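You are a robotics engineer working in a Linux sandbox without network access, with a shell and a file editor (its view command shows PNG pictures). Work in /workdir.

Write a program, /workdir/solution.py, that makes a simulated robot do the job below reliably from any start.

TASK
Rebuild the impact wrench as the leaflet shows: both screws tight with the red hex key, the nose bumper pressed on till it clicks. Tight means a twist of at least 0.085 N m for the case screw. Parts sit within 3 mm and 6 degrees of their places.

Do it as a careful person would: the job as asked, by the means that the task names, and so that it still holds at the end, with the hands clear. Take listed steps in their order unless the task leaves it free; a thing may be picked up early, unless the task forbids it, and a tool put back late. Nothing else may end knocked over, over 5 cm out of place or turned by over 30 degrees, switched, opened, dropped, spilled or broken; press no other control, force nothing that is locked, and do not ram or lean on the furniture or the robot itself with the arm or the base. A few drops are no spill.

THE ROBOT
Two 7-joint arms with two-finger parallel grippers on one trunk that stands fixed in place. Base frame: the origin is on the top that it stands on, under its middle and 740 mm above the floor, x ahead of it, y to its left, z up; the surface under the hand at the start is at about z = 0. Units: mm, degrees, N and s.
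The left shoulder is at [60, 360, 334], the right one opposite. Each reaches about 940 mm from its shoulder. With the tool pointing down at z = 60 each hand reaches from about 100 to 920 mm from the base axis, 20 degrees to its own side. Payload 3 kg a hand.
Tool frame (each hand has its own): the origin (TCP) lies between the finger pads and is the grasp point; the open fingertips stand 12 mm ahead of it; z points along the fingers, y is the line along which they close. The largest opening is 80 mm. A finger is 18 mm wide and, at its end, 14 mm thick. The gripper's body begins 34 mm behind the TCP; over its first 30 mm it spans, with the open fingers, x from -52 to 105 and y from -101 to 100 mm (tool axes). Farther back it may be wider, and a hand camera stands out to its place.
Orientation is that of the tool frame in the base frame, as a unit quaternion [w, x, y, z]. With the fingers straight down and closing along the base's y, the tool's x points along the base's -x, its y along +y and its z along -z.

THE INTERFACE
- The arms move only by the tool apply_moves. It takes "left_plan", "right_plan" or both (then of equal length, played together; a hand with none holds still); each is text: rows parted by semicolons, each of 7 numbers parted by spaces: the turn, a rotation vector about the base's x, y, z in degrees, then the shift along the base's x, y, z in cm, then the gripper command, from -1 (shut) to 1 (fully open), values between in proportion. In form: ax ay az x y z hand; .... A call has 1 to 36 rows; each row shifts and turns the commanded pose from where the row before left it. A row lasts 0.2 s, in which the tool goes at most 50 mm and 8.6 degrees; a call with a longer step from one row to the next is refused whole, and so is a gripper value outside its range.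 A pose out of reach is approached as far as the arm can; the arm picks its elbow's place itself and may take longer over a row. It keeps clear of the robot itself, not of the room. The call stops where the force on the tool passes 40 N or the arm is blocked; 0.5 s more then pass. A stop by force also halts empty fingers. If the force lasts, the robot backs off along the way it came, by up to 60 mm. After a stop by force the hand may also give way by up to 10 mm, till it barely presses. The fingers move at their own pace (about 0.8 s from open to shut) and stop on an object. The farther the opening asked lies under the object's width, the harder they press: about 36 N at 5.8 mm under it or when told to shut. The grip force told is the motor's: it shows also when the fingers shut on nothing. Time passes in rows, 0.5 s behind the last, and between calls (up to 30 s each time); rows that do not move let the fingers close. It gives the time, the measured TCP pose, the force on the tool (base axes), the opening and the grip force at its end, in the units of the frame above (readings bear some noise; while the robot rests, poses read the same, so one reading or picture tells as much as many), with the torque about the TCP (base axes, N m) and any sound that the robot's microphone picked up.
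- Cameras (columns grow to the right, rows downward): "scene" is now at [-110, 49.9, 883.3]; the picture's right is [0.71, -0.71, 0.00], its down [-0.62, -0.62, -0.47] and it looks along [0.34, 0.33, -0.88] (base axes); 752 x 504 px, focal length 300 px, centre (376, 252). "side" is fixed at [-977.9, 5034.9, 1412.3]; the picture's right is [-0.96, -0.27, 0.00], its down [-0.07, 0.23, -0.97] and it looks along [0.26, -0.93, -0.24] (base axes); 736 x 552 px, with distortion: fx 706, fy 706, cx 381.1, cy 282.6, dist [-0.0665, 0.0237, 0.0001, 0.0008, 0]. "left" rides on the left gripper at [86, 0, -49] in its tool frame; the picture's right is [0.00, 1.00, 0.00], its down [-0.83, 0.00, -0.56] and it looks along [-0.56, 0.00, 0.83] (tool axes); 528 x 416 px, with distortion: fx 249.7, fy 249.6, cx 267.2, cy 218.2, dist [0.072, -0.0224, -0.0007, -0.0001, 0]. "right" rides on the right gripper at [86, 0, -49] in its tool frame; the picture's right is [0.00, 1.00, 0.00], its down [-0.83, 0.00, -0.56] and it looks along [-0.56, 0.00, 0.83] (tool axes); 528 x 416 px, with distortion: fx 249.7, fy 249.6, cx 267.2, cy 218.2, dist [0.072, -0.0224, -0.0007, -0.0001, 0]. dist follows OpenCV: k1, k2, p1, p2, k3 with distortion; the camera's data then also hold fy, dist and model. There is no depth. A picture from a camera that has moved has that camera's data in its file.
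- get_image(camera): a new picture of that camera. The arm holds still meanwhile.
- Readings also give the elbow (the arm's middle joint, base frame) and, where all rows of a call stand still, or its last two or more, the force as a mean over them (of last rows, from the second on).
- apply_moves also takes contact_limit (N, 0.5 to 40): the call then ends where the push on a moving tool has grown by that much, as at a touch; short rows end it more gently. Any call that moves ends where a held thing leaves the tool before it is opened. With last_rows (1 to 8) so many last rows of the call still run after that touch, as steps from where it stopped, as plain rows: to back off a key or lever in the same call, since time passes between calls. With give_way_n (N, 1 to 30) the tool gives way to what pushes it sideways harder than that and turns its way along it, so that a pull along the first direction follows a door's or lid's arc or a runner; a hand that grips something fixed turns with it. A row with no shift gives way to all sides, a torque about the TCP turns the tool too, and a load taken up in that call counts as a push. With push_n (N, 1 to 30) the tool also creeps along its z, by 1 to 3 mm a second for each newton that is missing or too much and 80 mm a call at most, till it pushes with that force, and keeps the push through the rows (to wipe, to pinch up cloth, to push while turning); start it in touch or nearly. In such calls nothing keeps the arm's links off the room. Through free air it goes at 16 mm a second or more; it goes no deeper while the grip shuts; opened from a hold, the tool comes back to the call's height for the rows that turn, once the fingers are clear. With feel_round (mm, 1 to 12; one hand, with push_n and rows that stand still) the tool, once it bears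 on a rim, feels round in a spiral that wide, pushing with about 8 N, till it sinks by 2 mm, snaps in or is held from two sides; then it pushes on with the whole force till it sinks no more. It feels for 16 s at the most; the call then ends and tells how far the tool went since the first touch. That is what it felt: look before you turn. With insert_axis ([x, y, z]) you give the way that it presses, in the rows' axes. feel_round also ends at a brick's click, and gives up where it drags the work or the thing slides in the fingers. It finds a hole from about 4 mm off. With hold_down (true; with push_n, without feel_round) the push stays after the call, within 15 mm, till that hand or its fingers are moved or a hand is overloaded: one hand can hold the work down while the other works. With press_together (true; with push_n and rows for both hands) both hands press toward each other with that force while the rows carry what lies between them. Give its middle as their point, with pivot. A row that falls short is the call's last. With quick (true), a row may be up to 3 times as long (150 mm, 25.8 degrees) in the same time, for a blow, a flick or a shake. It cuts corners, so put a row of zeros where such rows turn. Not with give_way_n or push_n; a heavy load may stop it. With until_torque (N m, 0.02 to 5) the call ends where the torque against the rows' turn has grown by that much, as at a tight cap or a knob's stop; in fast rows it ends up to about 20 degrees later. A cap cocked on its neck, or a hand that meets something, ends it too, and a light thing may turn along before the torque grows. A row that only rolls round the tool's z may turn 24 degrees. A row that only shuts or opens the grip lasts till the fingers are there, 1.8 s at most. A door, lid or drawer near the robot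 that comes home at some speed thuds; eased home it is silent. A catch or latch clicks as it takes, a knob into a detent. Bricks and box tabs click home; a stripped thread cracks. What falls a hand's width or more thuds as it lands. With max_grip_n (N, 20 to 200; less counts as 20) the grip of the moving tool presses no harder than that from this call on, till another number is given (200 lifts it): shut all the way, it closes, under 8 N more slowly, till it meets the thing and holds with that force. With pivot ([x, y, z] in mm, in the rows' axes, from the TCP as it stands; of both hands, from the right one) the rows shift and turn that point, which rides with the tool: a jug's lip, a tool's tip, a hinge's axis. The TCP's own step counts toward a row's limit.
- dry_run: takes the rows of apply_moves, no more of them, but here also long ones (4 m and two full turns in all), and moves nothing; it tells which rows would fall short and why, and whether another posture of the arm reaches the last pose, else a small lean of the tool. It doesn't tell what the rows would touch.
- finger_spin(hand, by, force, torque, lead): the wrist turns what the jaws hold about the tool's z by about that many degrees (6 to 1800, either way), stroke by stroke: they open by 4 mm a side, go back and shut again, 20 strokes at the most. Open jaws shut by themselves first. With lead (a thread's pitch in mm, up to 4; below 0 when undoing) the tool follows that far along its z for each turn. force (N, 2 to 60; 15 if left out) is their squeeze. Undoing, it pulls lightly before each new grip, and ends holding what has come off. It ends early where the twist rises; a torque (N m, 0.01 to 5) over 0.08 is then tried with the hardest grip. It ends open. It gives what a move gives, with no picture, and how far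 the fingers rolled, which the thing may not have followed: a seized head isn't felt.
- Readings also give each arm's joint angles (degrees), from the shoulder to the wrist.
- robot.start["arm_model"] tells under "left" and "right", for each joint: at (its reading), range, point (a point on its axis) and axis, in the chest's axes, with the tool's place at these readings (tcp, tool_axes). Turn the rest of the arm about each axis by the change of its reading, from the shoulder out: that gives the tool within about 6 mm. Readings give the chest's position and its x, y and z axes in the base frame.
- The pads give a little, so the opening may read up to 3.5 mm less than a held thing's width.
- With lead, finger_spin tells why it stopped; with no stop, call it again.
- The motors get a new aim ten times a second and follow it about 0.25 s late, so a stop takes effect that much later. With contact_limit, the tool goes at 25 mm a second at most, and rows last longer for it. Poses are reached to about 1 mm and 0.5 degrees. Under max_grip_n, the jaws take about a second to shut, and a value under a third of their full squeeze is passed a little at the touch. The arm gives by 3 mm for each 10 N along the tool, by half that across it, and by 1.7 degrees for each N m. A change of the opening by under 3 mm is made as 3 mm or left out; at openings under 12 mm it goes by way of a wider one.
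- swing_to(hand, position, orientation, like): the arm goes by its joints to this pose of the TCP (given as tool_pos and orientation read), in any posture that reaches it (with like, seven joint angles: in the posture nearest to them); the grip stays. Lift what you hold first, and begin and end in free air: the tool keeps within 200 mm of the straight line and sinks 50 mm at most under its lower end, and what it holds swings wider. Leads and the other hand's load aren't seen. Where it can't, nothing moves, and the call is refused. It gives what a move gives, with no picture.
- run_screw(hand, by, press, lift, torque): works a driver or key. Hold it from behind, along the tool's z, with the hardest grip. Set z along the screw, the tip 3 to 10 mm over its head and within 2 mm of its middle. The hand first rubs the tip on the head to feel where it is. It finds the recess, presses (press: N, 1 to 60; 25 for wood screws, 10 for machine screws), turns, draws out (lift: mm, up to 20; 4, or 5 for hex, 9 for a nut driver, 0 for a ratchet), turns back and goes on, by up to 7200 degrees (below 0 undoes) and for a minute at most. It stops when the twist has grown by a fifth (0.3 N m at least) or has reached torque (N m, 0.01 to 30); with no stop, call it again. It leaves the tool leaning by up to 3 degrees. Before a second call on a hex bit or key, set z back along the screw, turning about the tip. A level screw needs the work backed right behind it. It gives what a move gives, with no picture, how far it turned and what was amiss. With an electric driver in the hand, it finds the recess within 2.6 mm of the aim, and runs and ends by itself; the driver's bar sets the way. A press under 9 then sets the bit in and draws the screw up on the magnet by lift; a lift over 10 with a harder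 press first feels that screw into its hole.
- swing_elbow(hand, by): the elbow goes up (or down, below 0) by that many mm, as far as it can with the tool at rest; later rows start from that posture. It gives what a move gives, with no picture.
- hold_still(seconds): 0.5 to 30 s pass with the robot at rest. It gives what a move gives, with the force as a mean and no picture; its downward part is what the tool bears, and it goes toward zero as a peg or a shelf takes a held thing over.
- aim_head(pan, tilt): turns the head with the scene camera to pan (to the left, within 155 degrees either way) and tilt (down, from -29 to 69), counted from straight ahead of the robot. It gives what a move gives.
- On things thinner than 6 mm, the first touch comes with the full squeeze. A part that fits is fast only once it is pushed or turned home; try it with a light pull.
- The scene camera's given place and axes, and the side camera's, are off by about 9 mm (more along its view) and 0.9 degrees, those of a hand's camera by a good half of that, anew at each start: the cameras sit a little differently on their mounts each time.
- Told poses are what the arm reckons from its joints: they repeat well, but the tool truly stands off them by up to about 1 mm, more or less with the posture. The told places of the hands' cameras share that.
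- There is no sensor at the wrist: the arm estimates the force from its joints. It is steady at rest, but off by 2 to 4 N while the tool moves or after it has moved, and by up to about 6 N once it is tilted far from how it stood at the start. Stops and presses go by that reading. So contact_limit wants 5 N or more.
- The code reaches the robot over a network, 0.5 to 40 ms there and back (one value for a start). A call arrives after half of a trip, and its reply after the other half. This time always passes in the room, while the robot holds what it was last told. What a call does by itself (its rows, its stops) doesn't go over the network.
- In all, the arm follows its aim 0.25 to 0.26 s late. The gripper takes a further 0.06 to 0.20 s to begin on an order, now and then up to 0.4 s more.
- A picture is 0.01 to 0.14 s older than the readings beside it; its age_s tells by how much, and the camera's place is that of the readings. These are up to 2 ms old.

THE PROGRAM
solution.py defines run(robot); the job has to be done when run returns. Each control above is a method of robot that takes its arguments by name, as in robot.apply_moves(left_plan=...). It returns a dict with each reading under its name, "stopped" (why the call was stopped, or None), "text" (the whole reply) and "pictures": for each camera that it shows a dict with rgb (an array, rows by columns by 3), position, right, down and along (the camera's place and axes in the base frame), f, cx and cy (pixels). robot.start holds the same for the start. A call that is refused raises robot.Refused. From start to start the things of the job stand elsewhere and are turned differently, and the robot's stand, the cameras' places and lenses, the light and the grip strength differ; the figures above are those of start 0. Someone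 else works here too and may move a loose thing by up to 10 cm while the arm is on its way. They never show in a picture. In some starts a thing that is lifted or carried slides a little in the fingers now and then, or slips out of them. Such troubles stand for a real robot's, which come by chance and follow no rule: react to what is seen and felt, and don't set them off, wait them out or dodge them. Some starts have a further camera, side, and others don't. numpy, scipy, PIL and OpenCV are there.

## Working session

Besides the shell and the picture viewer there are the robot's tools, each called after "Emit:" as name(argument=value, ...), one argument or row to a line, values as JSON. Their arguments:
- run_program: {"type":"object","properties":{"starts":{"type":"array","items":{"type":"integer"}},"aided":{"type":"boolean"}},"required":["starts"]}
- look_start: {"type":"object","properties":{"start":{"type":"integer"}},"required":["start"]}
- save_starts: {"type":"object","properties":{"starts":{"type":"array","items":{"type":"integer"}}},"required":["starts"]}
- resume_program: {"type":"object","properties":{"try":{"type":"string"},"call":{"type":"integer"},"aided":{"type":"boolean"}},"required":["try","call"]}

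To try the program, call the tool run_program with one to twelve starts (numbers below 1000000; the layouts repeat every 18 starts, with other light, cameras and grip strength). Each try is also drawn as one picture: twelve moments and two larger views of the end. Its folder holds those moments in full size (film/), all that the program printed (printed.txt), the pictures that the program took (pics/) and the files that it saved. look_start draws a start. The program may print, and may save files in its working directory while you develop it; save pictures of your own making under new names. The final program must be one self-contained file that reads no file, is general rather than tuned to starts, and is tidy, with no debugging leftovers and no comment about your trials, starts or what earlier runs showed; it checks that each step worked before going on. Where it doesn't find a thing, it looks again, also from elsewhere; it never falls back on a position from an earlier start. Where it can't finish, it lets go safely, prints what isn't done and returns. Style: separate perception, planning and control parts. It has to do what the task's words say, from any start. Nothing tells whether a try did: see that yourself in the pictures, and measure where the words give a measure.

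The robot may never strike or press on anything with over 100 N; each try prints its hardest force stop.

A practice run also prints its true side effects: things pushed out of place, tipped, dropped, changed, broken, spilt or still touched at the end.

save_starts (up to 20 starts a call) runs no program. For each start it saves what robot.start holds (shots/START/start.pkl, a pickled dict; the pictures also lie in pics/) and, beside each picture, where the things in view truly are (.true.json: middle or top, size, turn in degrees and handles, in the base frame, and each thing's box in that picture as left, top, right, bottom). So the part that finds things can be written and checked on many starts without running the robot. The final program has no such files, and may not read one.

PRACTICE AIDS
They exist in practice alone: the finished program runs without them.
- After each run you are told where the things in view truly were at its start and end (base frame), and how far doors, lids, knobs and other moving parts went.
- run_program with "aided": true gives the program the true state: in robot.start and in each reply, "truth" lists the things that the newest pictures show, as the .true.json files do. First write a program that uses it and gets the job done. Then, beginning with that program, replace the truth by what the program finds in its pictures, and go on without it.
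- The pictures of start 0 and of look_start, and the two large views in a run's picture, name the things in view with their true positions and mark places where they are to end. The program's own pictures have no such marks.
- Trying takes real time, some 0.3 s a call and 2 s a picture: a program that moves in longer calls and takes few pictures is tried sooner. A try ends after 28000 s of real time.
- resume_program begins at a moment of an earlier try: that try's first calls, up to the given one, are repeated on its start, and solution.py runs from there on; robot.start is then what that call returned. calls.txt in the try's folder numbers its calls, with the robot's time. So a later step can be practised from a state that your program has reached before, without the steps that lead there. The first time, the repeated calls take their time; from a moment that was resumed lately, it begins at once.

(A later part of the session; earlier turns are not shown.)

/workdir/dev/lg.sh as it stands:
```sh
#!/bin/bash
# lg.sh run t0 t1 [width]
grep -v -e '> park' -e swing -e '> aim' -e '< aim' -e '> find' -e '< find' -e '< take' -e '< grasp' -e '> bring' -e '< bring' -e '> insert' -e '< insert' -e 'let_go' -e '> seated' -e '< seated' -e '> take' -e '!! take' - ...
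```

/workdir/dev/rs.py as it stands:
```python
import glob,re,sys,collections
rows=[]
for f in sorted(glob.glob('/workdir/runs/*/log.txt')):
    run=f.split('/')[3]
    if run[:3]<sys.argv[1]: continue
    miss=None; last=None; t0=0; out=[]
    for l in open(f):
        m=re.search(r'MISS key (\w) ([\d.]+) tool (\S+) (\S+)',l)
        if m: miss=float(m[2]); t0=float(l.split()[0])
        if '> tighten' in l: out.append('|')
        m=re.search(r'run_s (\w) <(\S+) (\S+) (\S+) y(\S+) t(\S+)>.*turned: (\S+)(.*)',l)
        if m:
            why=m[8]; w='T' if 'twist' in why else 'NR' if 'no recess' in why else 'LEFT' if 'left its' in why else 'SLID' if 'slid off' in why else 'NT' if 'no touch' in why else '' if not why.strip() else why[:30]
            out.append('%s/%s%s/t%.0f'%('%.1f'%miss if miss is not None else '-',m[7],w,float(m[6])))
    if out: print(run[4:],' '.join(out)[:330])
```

```bash
cd /workdir && bash dev/lg.sh 055_start141 455 560 200 | grep -v "WAY\|LEVEL" | head -130; sed -n '/^CASE/,/^[A-Z]* = /p' src/b_parts.py | head -40
```

```text
455 #348 l <227.6 -330.4 80.9 y-119.9 t20.2> F [0.9 -1 3.3] gap 8.3 
456 #349 l <228 -330.1 127.3 y-119.8 t20.1> F [0.8 -0.3 1 ] gap 8.3 
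458 #351 l <227.8 -329.8 196.7 y-119.8 t20.1> F [0.9 -1 0.6] gap 8.3 
462 #353 l <286.1 -148.5 279.3 y89.7 t19.9> F [0.2 -0.9 -1.8] gap 8.3 
464 grip m0.78 [0 0.1 0.2 0 0 0 ] 
464 M hammer case m0.63 [-0.6 0.7 0.1 0 0 0.5] 
466 #357 l <285.4 -146.8 211.6 y90.2 t20.1> F [0.6 0.7 0.4] gap 8.3 
466 grip m0.68 [0 0.1 0.2 0 -0.1 0 ] 
466 M hammer case m0.62 [-0.5 0.5 0.8 0 0 0.5] 
467 #359 l <285.1 -148 209.6 y90.2 t20.1> F [0.8 0.6 0.3] gap 8.3 
474 #360 l <285.3 -147.2 149.1 y90.7 t20.1> F [1.1 -0.5 0.1] gap 8.3 {cl: 6} 
475 #361 l <285.3 -147.2 149.1 y90.7 t20.1> F [1 -0.4 0 ] gap 18.4 
476 #362 l <285.6 -147.2 165.1 y90.7 t20.1> F [1.9 0.4 -1.2] gap 18.4 
477 #364 l <286.2 -147 216.7 y90.8 t20> F [1.2 -0.8 -0.5] gap 18.4 
477 M case screw m0.60 [0 -1.6 -0.2 0.7 -0.3 0 ] 
477 > tighten seat<41 0 71 y0 t0>
477 > make_room key<225.7 -409 4 y-0.5 t0> seat<285.6 -59.6 141 y89.9 t0> []
477 > grasp key<225.7 -409 4 y-0.5 t0> Reach(right <232.4 -409 116.8 y-0.5 t45> hover72 c103 q[-7 -8 -1 156 -6 77 -4.])
492 #371 r <283 -409.8 167.6 y-0.7 t45.1> F [0.3 -1.3 -0.2] gap 31.3 
492 M red hex key m0.82 [-1.3 -1.1 0 0 0 0.6] 
493 #373 r <263.9 -409.8 150.1 y0.3 t44.7> F [1 -1 -0.1] gap 31.3 
493 M red hex key m0.74 [0.6 0 0 0 0 0 ] 
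495 #376 r <231.6 -409.6 117 y0.3 t45> F [2.2 -0.1 0 ] gap 31.3 {cl: 8} 
497 #377 r <231.4 -409.7 116.9 y0.3 t45.2> F [1.8 -0.5 0 ] gap 15.1 
498 #378 r <230.7 -409.9 164.1 y0.4 t45.2> F [-0.6 0.3 -2 ] gap 15.1 
499 #380 r <231.1 -410 233.4 y0.4 t45.2> F [0.5 -0.3 -1.1] gap 15.1 
499 > set_down right seat<285.6 -59.6 141 y89.9 t0>
499 > put right seat<223.3 -285.2 4 y30 t0>
502 #382 r <228 -281.2 213 y30 t45> F [-0.8 0 -0.9] gap 15.1 
503 grip m0.81 [0.3 0.3 -0.3 0 0.3 -0.1] 
503 M fixture m0.84 [0.3 0 -0.3 0 0 -0.1] <223.6 -410.2 -0.3 y-0.1 t0>
505 #386 r <229.3 -281.9 163.5 y29.8 t44.8> F [-0.3 -0.9 0.1] gap 15.1 
505 grip m0.82 [0.3 0.3 -0.2 0 0.3 0 ] 
505 M fixture m0.81 [0.8 0.1 -0.4 0 0 0.1] <224.2 -410.2 -0.4 y0.1 t0>
506 #388 r <229.3 -281.8 161.5 y30.3 t44.7> F [-0.4 -0.9 0.5] gap 15.1 
511 #389 r <229.7 -281.8 117.2 y30.4 t44.8> F [0 0.2 1 ] gap 15.1 {cl: 6} T
513 #390 r <229.7 -281.8 117.1 y30.4 t45.1> F [0 -0.2 -0.1] gap 23 
514 #391 r <229.4 -281.9 131.8 y30.4 t45.1> F [-0.2 -0.6 -0.8] gap 23 
514 #393 r <229.2 -281.7 155.8 y30.4 t45.1> F [-0.5 -1.1 -0.2] gap 23 
514 M red hex key m0.81 [3.3 -1.6 0 0 0 0.1] 
514 > grasp key<227.5 -287 4 y30.4 t0> Reach(left <227.5 -287 114 y-149.6 t0> hover72 c39 q[73 30 3 99 -2 52 -73.])
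531 #401 l <226.9 -286.8 186.4 y-149.7 t0.1> F [1.7 0.2 0 ] gap 31.3 
531 M red hex key m0.56 [2.3 1.1 0 0 0 0.1] 
532 #403 l <230.3 -286.2 161 y-149.3 t0.2> F [0.4 0.2 1.4] gap 31.3 
532 M red hex key m0.54 [-0.4 0 0 0 0 0.1] 
535 #406 l <229.1 -286.4 113.4 y-149.3 t0.1> F [0.9 -0.3 2.6] gap 31.3 {cl: 8} 
536 #407 l <229.3 -286.1 113.4 y-149.3 t0.4> F [-0.6 1.2 2 ] gap 15.1 
538 #408 l <229.7 -286.1 160.2 y-149.3 t0.2> F [0.8 0.3 -0.1] gap 15.1 
539 #410 l <230 -286.2 229.6 y-149.3 t0.2> F [0.8 -0.5 -1 ] gap 15.1 
543 #412 l <285 -60.3 311.4 y120 t0.6> F [0.6 -0.1 1.1] gap 15.1 
544 grip m0.53 [0.7 0.2 -0.9 0.9 -1.6 0.1] 
544 M hammer case m0.56 [-2.6 -0.1 -0.5 0 0 -3.9] 
546 #416 l <284.8 -59.5 255.4 y116.2 t1.6> F [0.7 -1.1 1 ] gap 15.1 
546 grip m0.56 [1.3 0.2 -1.3 0.7 -1.2 0.1] 
546 M hammer case m0.53 [-2.5 0.1 -0.6 0 0 -3.8] 
547 #418 l <285.2 -58.7 253.5 y116.2 t1.1> F [1 -1.3 1.3] gap 15.1 
CASE = Kind("hammer case", case_shape(), 32, 80.5, 180, swing=10)
SCREW = Kind("case screw", screw_shape(), 10, 63, level=4, sunk=42, swing=14, slide=3)
```

```bash
cd /workdir && cat src/b_parts.py
```

```text
# =============================================================================
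# The parts of the job
# =============================================================================

STEEL = Paint((-0.22, -0.34, -0.1), (-0.12, -0.19, 0.9))
SLATE = Paint((-0.23, -0.38, -0.9), (-0.12, -0.22, 0.0))
BLACK = Paint((-0.25, -0.35, -3.0), (0.05, 0.03, -0.65))
GREY = Paint((-0.25, -0.38, -3.0), (-0.04, -0.11, 0.9))
DULL = Paint((-0.25, -0.38, -3.0), (0.03, -0.02, -0.35))
PAPER = Paint((-0.2, -0.3, -0.2), (-0.08, -0.12, 0.8))
BRASS = Paint((-0.1, 0.25, -0.6), (0.12, 1.5, 0.8))
BLUE = Paint((-1.5, -1.5, -1.5), (-0.24, -0.48, 0.3))
TEAL = Paint((-0.42, -0.42, -1.0), (-0.26, -0.24, 0.2))
ORANGE = Paint((0.15, 0.05, -0.7), (0.5, 0.45, 0.6))
PURPLE = Paint((0.1, -1.0, -1.0), (0.5, -0.5, 0.2))
RED = Paint((0.3, -0.35, -2.5), (3.0, -0.02, 0.3))

PIN_RADIUS, PIN_BEARINGS, HOLE_RADIUS = 13.5, (0, 120, 240), 41.0
PLATE_HEIGHT, BOARD_HEIGHT, RACK_HEIGHT = 70.0, 12.0, 46.0
PLATE_HOLES = (0, HOLE_RADIUS, -1), (0, -HOLE_RADIUS, -1)
KEY_HOLE, SCREW_HOLES = (0, 0, 4), ((0, 75, 4), (0, 125, 4))


def turned(tubes, rims, paint, inside, outside, flanks=()):
    """A round shape of tubes. Its edges and its patch of colour are level circles (radius, z)."""
    patch = Patch(paint, rings(*inside), rings(*outside))
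    return Shape(tubes, [circle(radius, z) for radius, z in rims], flanks, [patch])


def hammer_shape():
    body = Tube(25.8, 0, 20, 7.4)
    solids, edges = [body], [circle(25.6, 19.6), circle(7.4, 19.4), circle(25.8, 0.3)]
    for side in (0, 180):
        lug = np.array([14 * heading(side - 23.5)] + [25.3 * heading(side + a) for a in np.linspace(-23.5, 23.5, 5)]
                       + [14 * heading(side + 23.5)])[:, :2]
        solids.append(Prism(lug, 20, 27))
        edges += border(lug, 26.9)
    return Shape(solids, edges, [body], [Patch(STEEL, rings((12, 20), (21, 20)), rings((35, 12)))],
                 turns=range(-90, 90, 10))


def anvil_shape():
    wings, square = rectangle(5.5, 23.6), rectangle(6.3, 6.3)
    collar, shaft = Tube(11, 0, 7.3), Tube(9.25, 7.3, 35.3)
    edges = border(wings, 7.3) + border(wings, 0.2) + border(square, 48.2) + uprights(square, 35.3, 48)
    edges += [circle(11, 0.2), circle(9.25, 35.3)]
    patch = Patch(BLACK, np.r_[lattice([0], [0], [5, 25, 42]), lattice([0], [-20, -13, 13, 20], [4])],
                  np.r_[lattice([-17, 17], [-17, 0, 17], [3]), lattice([0], [-31, 31], [3])])
    solids = [Prism(wings, 0, 7.3), Prism(square, 35.3, 49), collar, shaft]
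    return Shape(solids, edges, [shaft], [patch], range(0, 180, 12), (-10, -5, 0, 5, 10))


def drive_shape():
    """The end of the anvil that stands out of the case, in the anvil's frame."""
    square = rectangle(6.3, 6.3)
    edges = border(square, 48.8) + uprights(square, 35.3, 48) + [circle(9.25, 35.3)]
    return Shape([Prism(square, 35.3, 49), Tube(9.25, 30, 35.3)], edges, turns=range(-45, 45, 5))


def case_shape():
    solids, flanks = [Tube(31, 0, 77), Tube(16, 77, 91, 10.2)], [Tube(31, 2, 70)]
    rims = (30.9, 76.9), (31.1, 73.1), (31, 1.2), (16, 79.5), (16.1, 90.6), (9.95, 91.1)
    edges = [circle(radius, z) for radius, z in rims]
    for side in (1, -1):
        at = (HOLE_RADIUS * side, 0)
        solids += [Tube(7.4, 0, 59.6, at=at), Prism(rectangle(6, 7.4, (35 * side, 0)), 0, 59.6)]
        edges += [circle(7.35, 59.9, at, (-90 * side, 180 - 90 * side)), circle(3.05, 59.4, at, count=24)]
        edges += [line((31 * side, y, 59.9), (*at[:1], y, 59.9)) for y in (7.35, -7.35)]
        flanks.append(Tube(7.35, 2, 56, at=at))
    patch = Patch(STEEL, rings((25, 78), (13, 90)), rings((50, 75)))
    return Shape(solids, edges, flanks, [patch], turns=range(-90, 90, 6))


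def screw_shape():
    edges = [circle(4.65, 71.8), circle(4.7, 65.9), circle(2.75, 71.9), circle(2.6, 0.2)]
    patch = Patch(BLACK, np.r_[lattice([0], [0], [69, 62, 55]), rings((2.5, 70), count=4)], rings((10, 70)))
    return Shape([Tube(4.9, 66, 71.8), Tube(2.9, 0, 66)], edges, [Tube(4.8, 66.5, 71.3), Tube(2.9, 1, 65)], [patch])


def key_shape():
    edges = [line((-33, y, 114.2), (33, y, 114.2), 20) for y in (7.05, -7.05)] + [circle(2.6, 0.2, count=40)]
    edges += [line((x, -4, z), (x, 4, z), 20) for x in (37.4, -37.4) for z in (115.3, 100.2)]
    patch = Patch(RED, lattice([0, -16, 16, -32, 32], [-2, 2], [112]),
                  np.r_[lattice([-25, 0, 25], [-17, 17], [112]), lattice([-47, 47], [0], [112])])
    return Shape([Prism(rectangle(37.6, 7.3), 100.2, 114.4), Tube(2.7, 0, 101)], edges, [Tube(2.85, 1, 80)], [patch],
                 range(0, 180, 10), (-6, -3, 0, 3, 6))


def plate_shape():
    """The motor's plate with its three pins and two screw holes; its top is at z = 0."""
    middle, ear = 33.8, 8.8
    spread = np.degrees(np.arccos((middle - ear) / HOLE_RADIUS))
    pins = [Tube(2.4, 0, 12, at=PIN_RADIUS * heading(angle)[:2]) for angle in PIN_BEARINGS]
    solids, edges = [Tube(5.2, 0, 10), Tube(middle, -8, 0)] + pins, []
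    for side in (90, 270):
        hole = HOLE_RADIUS * heading(side)
        solids.append(Tube(ear, -8, 0, 3.7, hole[:2]))
        edges += [circle(middle, -0.2, arc=(side + spread, side + 180 - spread)), circle(3.75, 0, hole[:2]),
                  circle(ear, -0.2, hole[:2], (side - spread, side + spread))]
        edges += [line(middle * heading(angle) - (0, 0, 0.2), hole + ear * heading(angle) - (0, 0, 0.2))
                  for angle in (side - spread, side + spread)]
    return Shape(solids, edges, turns=(-1, 0, 1))


def jig_shape():
    """The wrench's motor, grip and battery, clamped on their board, in the frame of the plate."""
    board = rectangle(110, 60, (60, 0))
    solids = [Prism(board, -70, -58), Tube(32, -58, -8), Prism(rectangle(56, 18, (78, 0)), -58, -21),
              Prism(rectangle(13, 8, (55, 0)), -58, -13), Prism(rectangle(13, 30, (145.5, 0)), -58, -8),
              Prism(rectangle(3, 23, (103, 0)), -58, -16), Prism(rectangle(3, 45, (103, 0)), -58, -52)]
    patches = [Patch(STEEL, rings((22, 0), (29, 0)), np.r_[rings((56, 0)), lattice([-41], [-15, 0, 15], [0])]),
               Patch(PURPLE, lattice([140, 151], [-22, 0, 22], [-8]), lattice([145], [-44, 44], [-8]))]
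    edges = PLATE.curves + border(board, -58)
    return Shape(solids + PLATE.solids, edges, [], patches, range(0, 360, 8), range(-8, 9, 2))


def rack_shape():
    """The block that holds the key and the screws, in the frame of the key's hole."""
    block = rectangle(18, 85, (0, 60))
    patches = [Patch(TEAL, lattice([11, -11], [10, -18, 40, 100, 138], [46]),
                     np.r_[lattice([-32, 32], [-10, 60, 130], [46]), lattice([-8, 8], [-37, 157], [46])]),
               Patch(RED, rings((2, 116), count=4), lattice([0], [120], [116]))]
    edges = border(block, 46) + [circle(4, 46, hole[:2]) for hole in (KEY_HOLE, *SCREW_HOLES)]
    return Shape([Prism(block, 0, 46), Prism(rectangle(12, 107, (0, 60)), 0, 6)], edges, [], patches,
                 range(0, 360, 6), range(-4, 5, 2))


def leaflet_shape():
    """The leaflet leans back from its foot; its frame is at the middle of that edge."""
    lean = np.array([[1, 0, 0], [0, 1, 0], [0.51, 0, 1]])
    across = [0, -200, -150, -100, -50, 50, 100, 150, 200]
    patches = [Patch(PAPER, lattice([0], across, [8, 20]) @ lean, lattice([-10, -22], across, [0])),
               Patch(PAPER, *(lattice([0], [-half, half], [8, 30, 60]) @ lean for half in (202, 222)))]
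    steps = [Prism(rectangle(96.5 - 8.5 * step, 210, (96.5 + 8.5 * step, 0)), 0, 33.2 * (step + 1))
             for step in range(8)]
    return Shape(steps, patches=patches, yaws=range(-30, 31, 2))


def pads_shape(gap):
    """The edges of the black finger pads that the hand's camera sees, in the tool frame."""
    runs = [((8.1, 2.5, 9.9), (8.1, 9, 9.9), 9), ((8.1, 9.7, 9), (8.1, 9.7, -5), 12),
            ((6, 8.1, -6), (-7, 8.1, -6), 12), ((-8.1, 1.5, -6), (-8.1, 7.5, -6), 8)]
    edges = [line(*(np.add(end, (0, gap / 2, 0)) * (1, side, 1) for end in ends), count)
             for *ends, count in runs for side in (1, -1)]
    return Shape([Tube(1, -100, -99)], edges)


def fingers_shape(gap):
    """What the fingers hide from the hand's camera, in the tool frame."""
    pieces = [(9, 0, 12, -10, 11), (10, 2, 18, -18, 8), (10, 6, 28, -28, -8), (10, 12, 40, -45, -20)]
    return Shape([Prism(rectangle(half_x, (outer - inner) / 2, (0, side * (gap + inner + outer) / 2)), low, high)
                  for half_x, inner, outer, low, high in pieces for side in (1, -1)])


PLATE = plate_shape()
JIG, RACK, LEAFLET, DRIVE = jig_shape(), rack_shape(), leaflet_shape(), drive_shape()
STAND = Shape([Tube(14, 0, 15), Prism(rectangle(12, 34), 0, 5)])


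@dataclass(eq=False)
class Kind:
    """A kind of loose part. Its frame is at the middle of its foot."""
    name: str
    shape: Shape
    width: float            # across the place where it is gripped
    floor: float            # how far above its foot the fingertips stay
    period: float = 0       # the turn after which it looks the same; 0 if it is round
    level: float = 0        # the height of its foot where it waits
    sunk: float = 0         # how deep it stands in its holder there
    turns: tuple = ()       # the only bearings from which it can be gripped, if there are such
    swing: float = 0        # how far it may swing between the pads
    hold: float = 0         # how far along its x it is gripped
    slide: float = 0        # how far off the middle of the pads it is best held
    creep: float = 1        # how readily it shifts between the pads in use
    part: "Kind" = None     # for a part that has fallen over, its kind when it is upright
    handy: bool = False     # whether one hand is enough to stand it up again

    def __post_init__(self):
        self.fallen, self.part = self.part is not None, self.part or self
        self.height = self.shape.corners[:, 2].max()
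        self.reach = self.shape.reach
        self.span = max(8, self.height / 4) if self.fallen else 5
        self.opening, self.release = self.width + (28 if len(self.turns) > 2 else 16), self.width + 8
        self.close_look = max(40, self.height + 12 - self.floor, self.sunk + 5)
        self.hovers = (max(120 - self.floor - self.level, self.close_look + 25), self.close_look + 25,
                       max(self.close_look, self.sunk + 20))


GEAR = Kind("planet gear",
            turned([Tube(7.8, 0, 9.7, 2.9)], [(2.5, 9.8), (7.55, 10.1)], BRASS, [(5, 9.5)], [(15, 5)]), 16.3, 1.5)
SPINDLE = Kind("ring gear spindle",
               turned([Tube(26.9, 0, 16.2), Tube(6.9, 16, 60.5), Tube(3.8, 60, 67.8)],
                      [(26.9, 16.2), (26.8, 1), (2.75, 68)],
                      SLATE, [(13, 16), (22, 16)], [(36, 8)], [Tube(6.8, 16, 60)]), 13.9, 36, swing=10)
SEAT = Kind("spring seat",
            turned([Tube(17.9, 0, 2.7), Tube(10.4, 2.7, 12, 7.4)], [(17.85, 2.6), (10.3, 12.3), (7.2, 11.8)],
                   STEEL, [(14.5, 3), (9, 12)], [(25, 2)]), 21.4, 5)
SPRING = Kind("hammer spring",
              turned([Tube(16.1, 0, 20.4, 13)], [(15.95, 20.4), (12.85, 20.3), (16, 3.15)],
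                     BLUE, [(14.5, 19), (14.5, 10)], [(25, 10)], [Tube(16, 2, 19)]), 33, 8)
HAMMER = Kind("striking hammer", hammer_shape(), 52, 3, 180)
ANVIL = Kind("square drive anvil", anvil_shape(), 18.4, 14, 180, swing=10)
WASHER = Kind("thrust washer",
              turned([Tube(17.8, 0, 3, 10.2)], [(17.7, 3.3), (10.2, 3.5)], ORANGE, [(14, 3)], [(24, 3), (4, 3)]),
              36, -3.5, level=12, sunk=4, swing=66)
CASE = Kind("hammer case", case_shape(), 32, 80.5, 180, swing=10)
SCREW = Kind("case screw", screw_shape(), 10, 63, level=4, sunk=42, swing=14, slide=3)
KEY = Kind("red hex key", key_shape(), 15, 98, 180, level=4, sunk=42, turns=(0, 180), swing=10, creep=3)
BUMPER = Kind("nose bumper",
              turned([Tube(21.3, 0, 11.6, 16.4)], [(21.35, 11.6), (16.1, 12), (21.2, 1.8)],
                     BLACK, [(19, 11), (19, 3)], [(29, 6), (5, 3)], [Tube(21, 0, 11)]), 43, 1.5)
COUNTS = {GEAR: 3, SPINDLE: 1, SEAT: 1, SPRING: 1, HAMMER: 1, ANVIL: 1, WASHER: 1, CASE: 1, SCREW: 2, KEY: 1, BUMPER: 1}


def fallen(part, width, floor, shape, turns=(0, 180), handy=False):
    """The kind of a part as it lies after a fall."""
    return Kind(f"fallen {part.name}", shape, width, floor, 360 * bool(turns), turns=turns, part=part, handy=handy)


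def fallen_screw():
    patch = Patch(BLACK, lattice([0], [0], [36, 3, 14, 25, 47, 58, 69]),
                  np.r_[lattice([0], [-9, 9], [10, 35, 60]), lattice([0], [0], [-7, 79])])
    whole = Shape(SCREW.shape.solids, SCREW.shape.curves, SCREW.shape.flanks, [patch])
    return fallen(SCREW, 6, 0.7, Fallen(whole, 88.3, 0, (0, 0, 36), turns=(-3, 0, 3, 177, 180, 183)), ASKEW)


def fallen_keys():
    """The key lies flat, is propped on one end of its handle, or stands on its handle."""
    neck = Tube(5.6, 83, 96)
    edges = [line((-31, y, z), (31, y, z), 20) for y in (6, -6) for z in (97, 115)] + [circle(2.6, 0.2, count=16)]
    edges += [line((x, y, 101), (x, y, 112)) for x in (37.4, -37.4) for y in (7.1, -7.1)] + [circle(4.5, 82, count=16)]
    edges += [line((x, -4, z), (x, 4, z)) for x in (37.4, -37.4) for z in (98.5, 114.5)]
    whole = partial(Shape, [*KEY.shape.solids, neck], edges, [*KEY.shape.flanks, neck])
    flat = [Patch(DULL, lattice([0], [0], [65, 10, 25, 45, 78]), lattice([-10, 10], [0], [20, 45, 70])),
            Patch(RED, lattice([0, -15, 15, -32, 32], [0], [107]), lattice([-25, 25], [0], [88, 125]))]
    propped = [Patch(RED, lattice([-27, -34, -15, 0, 15], [0], [107]), lattice([-34], [-25, 25], [107])),
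               Patch(DULL, lattice([0], [0], [10, 25, 40, 55]), lattice([0], [-10, 10], [15, 45]))]
    headlong = [Patch(RED, np.r_[lattice([0], [5], [100]), lattice([-33, -20, 20, 33], [-3, 3], [101])],
                      lattice([-32, 32], [-14, 14], [105]))]
    return [fallen(KEY, 6, 1, Fallen(whole(flat), 90, 90, (0, 0, 65)), ASKEW),
            fallen(KEY, 15, 60, Fallen(whole(propped), 69.5, 0, (-27, 0, 107))),
            fallen(KEY, 6, 80, Fallen(whole(headlong), 180, 90, (0, 0, 0), turns=range(-8, 9, 2)))]


def fallen_spindle():
    solids = SPINDLE.shape.solids
    patch = Patch(GREY, np.r_[lattice([0, -18], [0, -18, 18], [8]), lattice([0], [0], [40, 50, 60])],
                  np.r_[lattice([0], [-35, 35], [8]), lattice([0], [-16, 16], [45, 60])])
    whole = Shape(solids, [circle(26.9, 16.2), circle(26.9, 0), circle(3.8, 67.8)], solids[:2], [patch])
    return fallen(SPINDLE, 54, 14, Fallen(whole, 115, 0, (0, 0, 8)))


def fallen_anvil():
    patch = Patch(BLACK, np.r_[lattice([0], [0], [20, 10, 30, 42]), lattice([0], [-20, -13, 13, 20], [4])],
                  np.r_[lattice([0], [-18, 18], [20, 30, 42]), lattice([0], [0], [-9, 57])])
    edges = ANVIL.shape.curves + uprights(rectangle(5.5, 23.6), 0, 7.3)
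    whole = Shape(ANVIL.shape.solids, edges, ANVIL.shape.flanks, [patch])
    shape = Fallen(whole, 93.6, 0, (0, 0, 24), range(0, 360, 6), range(-12, 13, 4), (-13, -6.5, 6.5, 13))
    return fallen(ANVIL, ANVIL.width, 1, shape, handy=True)


def fallen_case():
    """The case can roll till one of its ears meets the bench, so only its round edges count."""
    patch = Patch(GREY, np.r_[lattice([0], [0], [45, 5, 88]), lattice([-26, 26], [0], [6, 70])],
                  np.r_[lattice([-32, 32], [0], [92]), lattice([-20, 20], [0], [-22]), lattice([0], [0], [112])])
    whole = Shape(CASE.shape.solids, CASE.shape.curves[:6], [Tube(31, 2, 72), Tube(16, 78, 90)], [patch])
    shape = Fallen(whole, 90, 90, (0, 0, 45), range(0, 360, 15), range(0, 360, 6))
    return replace(fallen(CASE, CASE.width, 19, shape, handy=True), hold=44.5)


def on_its_rim(part, paint, radius, height, bore):
    """A round part that stands like a wheel."""
    tube, inner, outer = Tube(radius, 0, height, bore), 0.82 * radius, radius + 5.5
    inside = np.r_[lattice([-inner], [0], [height / 2]), lattice([0], [-inner, inner], [height / 2]),
                   lattice([-0.6 * radius], [-0.6 * radius, 0.6 * radius], [0.3 * height, 0.7 * height])]
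    outside = np.r_[lattice([0], [-outer, outer], [0.2 * height, 0.8 * height]),
                    lattice([-inner], [0], [-0.6 * radius, height + 0.6 * radius])]
    edges = [circle(rim, z) for rim in (radius, bore) for z in (0, height)]
    whole = Shape([tube], edges, [tube], [Patch(paint, inside, outside)])
    shape = Fallen(whole, 90, 0, (0, 0, height / 2), range(0, 180, 15), range(-30, 31, 6))
    return fallen(part, part.width, max(1, radius - 8.7), shape, handy=True)


def upside_down(part, radius, floor):
    """A steel part that shows the flat underside of its widest tube."""
    patch = Patch(GREY, rings((10, 0), (radius - 3, 0)), rings((radius + 8, 0)))
    whole = Shape(part.shape.solids, [circle(radius, 0.6), circle(7.4, 0.4)], part.shape.flanks, [patch])
    return fallen(part, 2 * radius, floor, Fallen(whole, 180, 0, (0, 0, 0), (0,), (0,)), ())


# The fingers turn a thin rod into line as they shut, so it can also be gripped askew.
ASKEW = (0, 180, 22, -22, 158, -158, 45, -45, 135, -135)
FALLEN = [fallen_screw(), *fallen_keys(), fallen_spindle(), fallen_anvil(), fallen_case(),
          on_its_rim(GEAR, BRASS, 7.95, 10, 2.6), on_its_rim(SPRING, BLUE, 15.9, 20.4, 13),
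          on_its_rim(HAMMER, GREY, 25.8, 20, 7.4), on_its_rim(BUMPER, BLACK, 21.3, 11.8, 16.2),
          upside_down(HAMMER, 25.8, 13), upside_down(SEAT, 17.9, 4)]
```

```bash
cd /workdir && python3 dev/rs.py 055; grep -n "run_s\|M hammer case\|measure hammer case\|!!\|> tighten\|force on" runs/055_start141/log.txt | awk '$2>400 && $2<1400' | cut -c1-220 | head -120
```

```text
start136 | -/0.0NR/t1 -/464.0/t1 -/322.0 | stopped: the work gives way/t1 -/0.0NR/t1 -/0.0SLID/t2 -/0.0NR/t2 -/363.0SLID/t1 -/0.0NR/t2 -/463.0/t0 -/556.0/t1 -/320.0T/t4 -/5.0T/t4 | -/424.0/t8 -/403.0/t9 -/807.0T/t11 -/0.0NR/t6 -/0.0T/t6
start138 | -/381.0/t0 -/353.0/t1 -/371.0/t1 -/240.0T/t2 -/0.0NR/t1 -/0.0T/t1 | -/371.0/t1 -/412.0/t1 -/666.0T/t5 -/5.0T/t4
start140 | -/967.0/t1 -/754.0T/t1 -/5.0T/t1 | -/301.0/t0 -/471.0/t0 -/471.0/t1 -/5.0T/t2 -/5.0T/t3
start141 | -/0.0NR/t2 -/0.0NR/t2 -/0.0NT/t2 -/696.0/t1 -/354.0/t1 -/252.0/t1 -/78.0T/t1 -/5.0T/t2 | | | | | | | | | |
start142 | -/797.0/t2 -/321.0/t3 -/111.0/t3 -/201.0T/t5 -/0.0T/t5 | -/697.0/t3 -/0.0NR/t6 -/659.0/t7 -/0.0NR/t3 -/181.0/t1 -/20.0T/t4 -/5.0T/t4
start143 | -/614.0/t3 -/101.0/t4 -/254.0/t4 -/162.0T/t3 -/21.0/t4 -/0.0NR/t2 -/0.0NR/t2 -/0.0SLID/t2 -/0.0NT/t1 -/20.0T/t6 | -/0.0NR/t7 -/0.0NR/t6 -/0.0NT/t0 -/547.0/t1 -/101.0/t1 -/0.0NR/t2 -/0.0NR/t2 -/437.0/t2 -/515.0T/t2 -/0.0T/t2
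start144 | -/564.0/t0 -/716.0/t1 -/0.0NR/t1 -/584.0/t1 -/294.0T/t2 -/5.0T/t2 | -/0.0SLID/t2 -/166.0LEFT/t4 -/299.0SLID/t2 -/543.0/t3 -/0.0NR/t3 -/482.0/t4 -/864.0/t3 -/744.0 | stopped: the work gives way/t5 -/230.0NR/t1 -/658.0 | stopped: the work gives way/t4 -/0.0NR/t3 -/380.0NR/t4 -/672.0/t4 -/302.0/t5 -/0.0NR/t4 -/784.0/t4 -/0.0NR/t3
start145 | -/659.0/t2 -/363.0/t3 -/221.0NR/t4 -/260.0T/t4 -/0.0T/t5 | -/786.0/t4 -/841.0/t6 -/81.0T/t1 -/5.0T/t2
start146 | -/0.0SLID/t4 -/0.0T/t4 -/0.0NR/t1 -/292.0/t1 -/0.0NR/t1 -/304.0SLID/t1 -/0.0NR/t1 -/584.0/t2 -/662.0T/t2 -/0.0T/t1 | -/698.0/t4 -/41.0/t3 -/534.0/t4 -/253.0T/t5 -/5.0T/t5 -/325.0T/t6 -/5.0T/t6
start147 | -/481.0/t1 -/664.0/t1 -/199.0T/t1 -/5.0T/t1 | -/0.0NR/t1 -/120.0/t2 -/80.0/t1 -/90.0/t2 -/283.0/t2 -/393.0/t3 -/293.0/t4 -/51.0/t4 -/0.0NR/t4 -/303.0T/t4 -/51.0/t4 -/19.0T/t5
start155 | -/674.0/t1 -/574.0/t2 -/0.0NR/t2 -/0.0NR/t2 -/0.0NR/t2 -/0.0NR/t1 -/0.0NR/t2 -/425.0T/t4 -/0.0NR/t3 -/0.0T/t1 -/200.0/t3 -/0.0NR/t4 -/483.0 | stopped: it turns freely an/t5 -/0.0T/t6 -/5.0T/t5 | -/0.0NR/t6 -/381.0/t1 -/794.0/t1 -/271.0/t1 -/0.0NR/t1 -/96.0T/t3 -/5.0T/t2
541: 411.8      measure hammer case m0.66 [ 0.  -0.4  0.6 -0.1 -0.2 -0. ] 
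572: 428.2        measure hammer case m0.65 [ 0.   0.1 -0.3  0.  -0.  -0. ] 
577: 430.3        measure hammer case m0.70 [ 0.1  0.2  0.2 -0.  -0.   0.1] 
622: 464.6        measure hammer case m0.63 [-0.6  0.7  0.1 -0.  -0.   0.5] 
627: 466.7        measure hammer case m0.62 [-0.5  0.5  0.8  0.  -0.   0.5] 
640: 477.7  > tighten seat<41.0 0.0 71.0 y-0.0 t0.0>
724: 544.6      measure hammer case m0.56 [-2.6 -0.1 -0.5 -0.  -0.  -3.9] 
729: 546.5      measure hammer case m0.53 [-2.5  0.1 -0.6 -0.  -0.  -3.8] 
732: 610.0    #419 run_s l <284.1 -51.3 245.8 y-85.3 t1.9> F [ 0.7 -0.3  1. ] gap 15.1 {'by': 4000, 'press': 10, 'lift': 5, 'torque': 0.15}  turned: 0.0 | stopped: the bit has found no recess
749: 621.3      measure hammer case m0.59 [-2.7  0.  -0.5 -0.  -0.  -3.8] 
754: 623.2      measure hammer case m0.56 [-2.7  0.3 -0.5 -0.  -0.  -3.9] 
757: 686.8    #439 run_s l <286.4 -54.1 252.0 y-88.2 t1.9> F [ 0.3 -0.7 -0.1] gap 15.1 {'by': 4000, 'press': 10, 'lift': 5, 'torque': 0.15}  turned: 0.0 | stopped: the bit has found no recess
774: 696.9      measure hammer case m0.59 [-2.3 -0.8 -0.4 -0.  -0.  -3.7] 
779: 698.8      measure hammer case m0.66 [-2.1  0.2  0.2 -0.  -0.  -3.6] 
782: 720.0    #459 run_s l <280.0 -53.9 176.9 y-29.7 t2.2> F [-0.3 -0.2 -0.1] gap 15.1 {'by': 4000, 'press': 10, 'lift': 5, 'torque': 0.15}  turned: 0.0 | stopped: no touch within 4 cm
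799: 733.1      measure hammer case m0.58 [-1.6 -0.6 -0.1  0.  -0.  -2.8] 
804: 735.0      measure hammer case m0.57 [-1.8 -0.1  0.4 -0.  -0.  -2.7] 
807: 789.8    #479 run_s l <284.5 -58.5 249.6 y129.1 t0.6> F [ 0.4 -1.1  0.3] gap 15.1 {'by': 4000, 'press': 10, 'lift': 5, 'torque': 0.15}  turned: 696.0
824: 797.2      measure hammer case m0.59 [-2.2 -0.4 -0.4 -0.  -0.  -2.9] 
829: 799.1      measure hammer case m0.57 [-2.3 -0.2 -0.4 -0.  -0.  -3. ] 
832: 851.8    #499 run_s l <284.5 -58.8 248.9 y133.0 t1.2> F [ 1.  -0.4 -0.8] gap 15.1 {'by': 4000, 'press': 10, 'lift': 5, 'torque': 0.15}  turned: 354.0
849: 859.3      measure hammer case m0.59 [-2.1 -0.6 -0.5 -0.  -0.  -3. ] 
854: 861.2      measure hammer case m0.59 [-2.1 -0.  -0.4  0.  -0.  -3.1] 
857: 924.5    #519 run_s l <284.0 -58.5 247.3 y124.6 t0.9> F [ 0.4 -1.1 -0.1] gap 15.1 {'by': 4000, 'press': 10, 'lift': 5, 'torque': 0.15}  turned: 252.0
874: 932.0      measure hammer case m0.58 [-2.3 -0.5 -0.4 -0.  -0.  -3. ] 
879: 933.9      measure hammer case m0.55 [-2.4 -0.1 -0.4 -0.  -0.  -3. ] 
```

```bash
cd /workdir && bash dev/lg.sh 055_start141 370 456 200 | grep -v "WAY\|LEVEL" | head -130
```

```text
375 #280 l <284.8 -101.3 150.9 y-150.9 t0.5> F [0.1 -2 0.1] gap 34.6 {cl: 6} T
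376 #281 l <284.8 -101.2 150.9 y-150.9 t0.5> F [0.2 -1.8 -0.2] gap 43.6 
377 #282 l <284.6 -101.2 165.4 y-150.9 t0.5> F [-0.5 -1.1 -0.6] gap 43.6 
378 #284 l <284.6 -100.8 217.5 y-150.9 t0.5> F [-0.1 -0.8 -0.3] gap 43.6 
378 M thrust washer m0.74 [1 0.5 0.7 -0.5 0 0 ] 
378 > fit hammer case seat<0 0 0 y90 t0>
378 > grasp case<154.5 -110.2 0 y69.6 t0> Reach(left <154.5 -110.2 92.5 y144.6 t0> hover65 c22 q[73 6 6 141 -1 33 -136.])
383 #288 l <154.1 -110.4 157.4 y144.5 t0.2> F [0.1 -1.9 0.1] gap 47.5 
383 M hammer case m0.64 [0.1 -0.3 0 0 0 0.1] 
385 #290 l <155.1 -110.1 132 y144.8 t0.5> F [0.2 -0.7 1.1] gap 47.5 
385 M hammer case m0.57 [-0.2 0.6 0 0 0 -0.1] 
387 #293 l <154.1 -110.1 92.8 y144.8 t0.3> F [0.8 -1.5 1.7] gap 47.5 {cl: 8} 
388 #294 l <154.1 -109.8 92.9 y144.8 t0.3> F [0.8 -1.3 1.4] gap 31.7 
389 #295 l <154.1 -110.6 96.6 y144.8 t0.3> F [1.1 -1.7 -2.5] gap 31.7 
391 #297 l <154.5 -110.4 213.9 y144.8 t0.4> F [0.3 -0.3 -1.6] gap 31.7 
394 #299 l <283.7 -100.8 296.1 y165.4 t0.2> F [0.7 -0.5 -1.2] gap 31.7 
395 grip m0.69 [0.3 0 -0.3 0 0.1 -0.2] 
395 M fixture m0.82 [0.3 -0.3 0 0 0 -0.2] <285.1 -100.5 70 y-0.1 t0>
396 #303 l <283.9 -100.7 278 y164.9 t0.3> F [0.5 -0.6 -0.2] gap 31.7 
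396 grip m0.70 [0.3 0 -0.3 -0.1 0.1 -0.2] 
396 M fixture m0.77 [0.7 -0.3 -0.1 0 0 -0.2] <285.5 -100.5 69.9 y0 t0>
397 #305 l <285.1 -99.9 276 y164.9 t0.3> F [0.7 -0.2 -0.4] gap 31.7 
405 #306 l <284.9 -100.4 193.3 y164.9 t0.3> F [1.4 -0.7 -1.5] gap 31.7 {cl: 6} 
408 #307 l <284.7 -100 163 y164.9 t0.3> F [1.3 -0.8 0.6] gap 31.7 {cl: 6} T
409 #308 l <284.8 -100 163 y164.9 t0.7> F [0.7 -1 1.6] gap 40.3 
410 #309 l <285 -100 177.9 y164.9 t0.7> F [0.3 -1.5 -1.1] gap 40.3 
411 #311 l <285 -99.9 217.2 y164.9 t0.7> F [0.8 -0.8 -0.3] gap 40.3 
411 M hammer case m0.66 [0 -0.4 0.6 -0.1 -0.2 0 ] 
411 > fit case screw seat<41 0 5.5 y0 t0>
411 > grasp screw<224.5 -284.8 4 y0 t0> Reach(left <226.7 -282.7 79 y-135 t0> hover72 c28 q[72 32 3 101 -2 47 -58.])
416 #315 l <226.7 -282.9 150.8 y-135.1 t0.1> F [1.4 -0.6 1.1] gap 26.6 
416 M case screw m0.68 [0.2 -0.6 0 0 0 0 ] 
417 #317 l <226.6 -283.5 126.8 y-135.1 t0.1> F [0.3 -1.3 1.1] gap 26.6 
417 M case screw m0.73 [-0.3 0 0 0 0 0 ] 
420 #320 l <226.7 -283.4 79.4 y-135.2 t0.1> F [1.1 -1.7 1.8] gap 26.6 {cl: 8} 
421 #321 l <226.7 -283.4 79.5 y-135.2 t0.1> F [1.1 -1.7 2 ] gap 8.6 
422 #322 l <226.7 -283 127.2 y-135.1 t0.1> F [1.2 -0.7 0.2] gap 8.6 
424 #324 l <226.5 -282.7 195.5 y-135.2 t0.1> F [0.7 -0.9 -0.8] gap 8.6 
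427 #326 l <285.7 -56.3 278 y-89.8 t0.2> F [0.8 -1.5 0.3] gap 8.6 
428 grip m0.77 [-0.1 -0.1 0 -0.1 -0.3 0 ] 
428 M hammer case m0.65 [0 0.1 -0.3 0 0 0 ] 
430 #330 l <285.5 -56.7 209.7 y-89.9 t0.4> F [0.5 -0.7 0.9] gap 8.6 
430 grip m0.74 [0 -0.1 0 0 -0.1 0 ] 
430 M hammer case m0.70 [0.1 0.2 0.2 0 0 0.1] 
431 #332 l <285.5 -56.6 208.3 y-89.9 t0.4> F [0.5 -0.8 1 ] gap 8.6 
438 #333 l <284.3 -56.6 148.8 y-89.9 t0.4> F [2.1 -1.7 1.5] gap 8.6 {cl: 6} 
439 #334 l <284.2 -56.6 148.7 y-89.9 t0.4> F [2.1 -1.7 1.7] gap 17.6 
440 #335 l <283 -56.2 163.9 y-89.9 t0.4> F [2.1 -1.4 0 ] gap 17.6 
441 #337 l <283.1 -56.5 216.9 y-89.9 t0.4> F [1.2 -0.8 0 ] gap 17.6 
441 M case screw m0.64 [0.2 1.2 -0.2 -0.7 0.1 0 ] 
441 > fit case screw seat<-41 0 5.5 y0 t0>
441 > grasp screw<224.6 -334.7 4 y0 t0> Reach(left <227.7 -329.5 81.4 y-120 t20> hover72 c78 q[49 36 26 105 1 29 -52.])
445 M case screw m0.55 [-0.4 -0.3 0 0 0 0 ] 
450 #342 l <240.3 -308.3 148.6 y-119.9 t20.1> F [0.2 -2.2 0.8] gap 25.9 
450 M case screw m0.74 [0.5 -0.9 0 0 0 0 ] 
451 #344 l <235.7 -316.6 126.7 y-119.9 t20.1> F [0.5 -0.5 1.6] gap 25.9 
451 M case screw m0.76 [-0.4 0 0 0 0 0 ] 
454 #347 l <227.6 -330.4 80.8 y-119.9 t20.1> F [0.9 -0.9 3 ] gap 25.9 {cl: 8} 
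455 #348 l <227.6 -330.4 80.9 y-119.9 t20.2> F [0.9 -1 3.3] gap 8.3 
```

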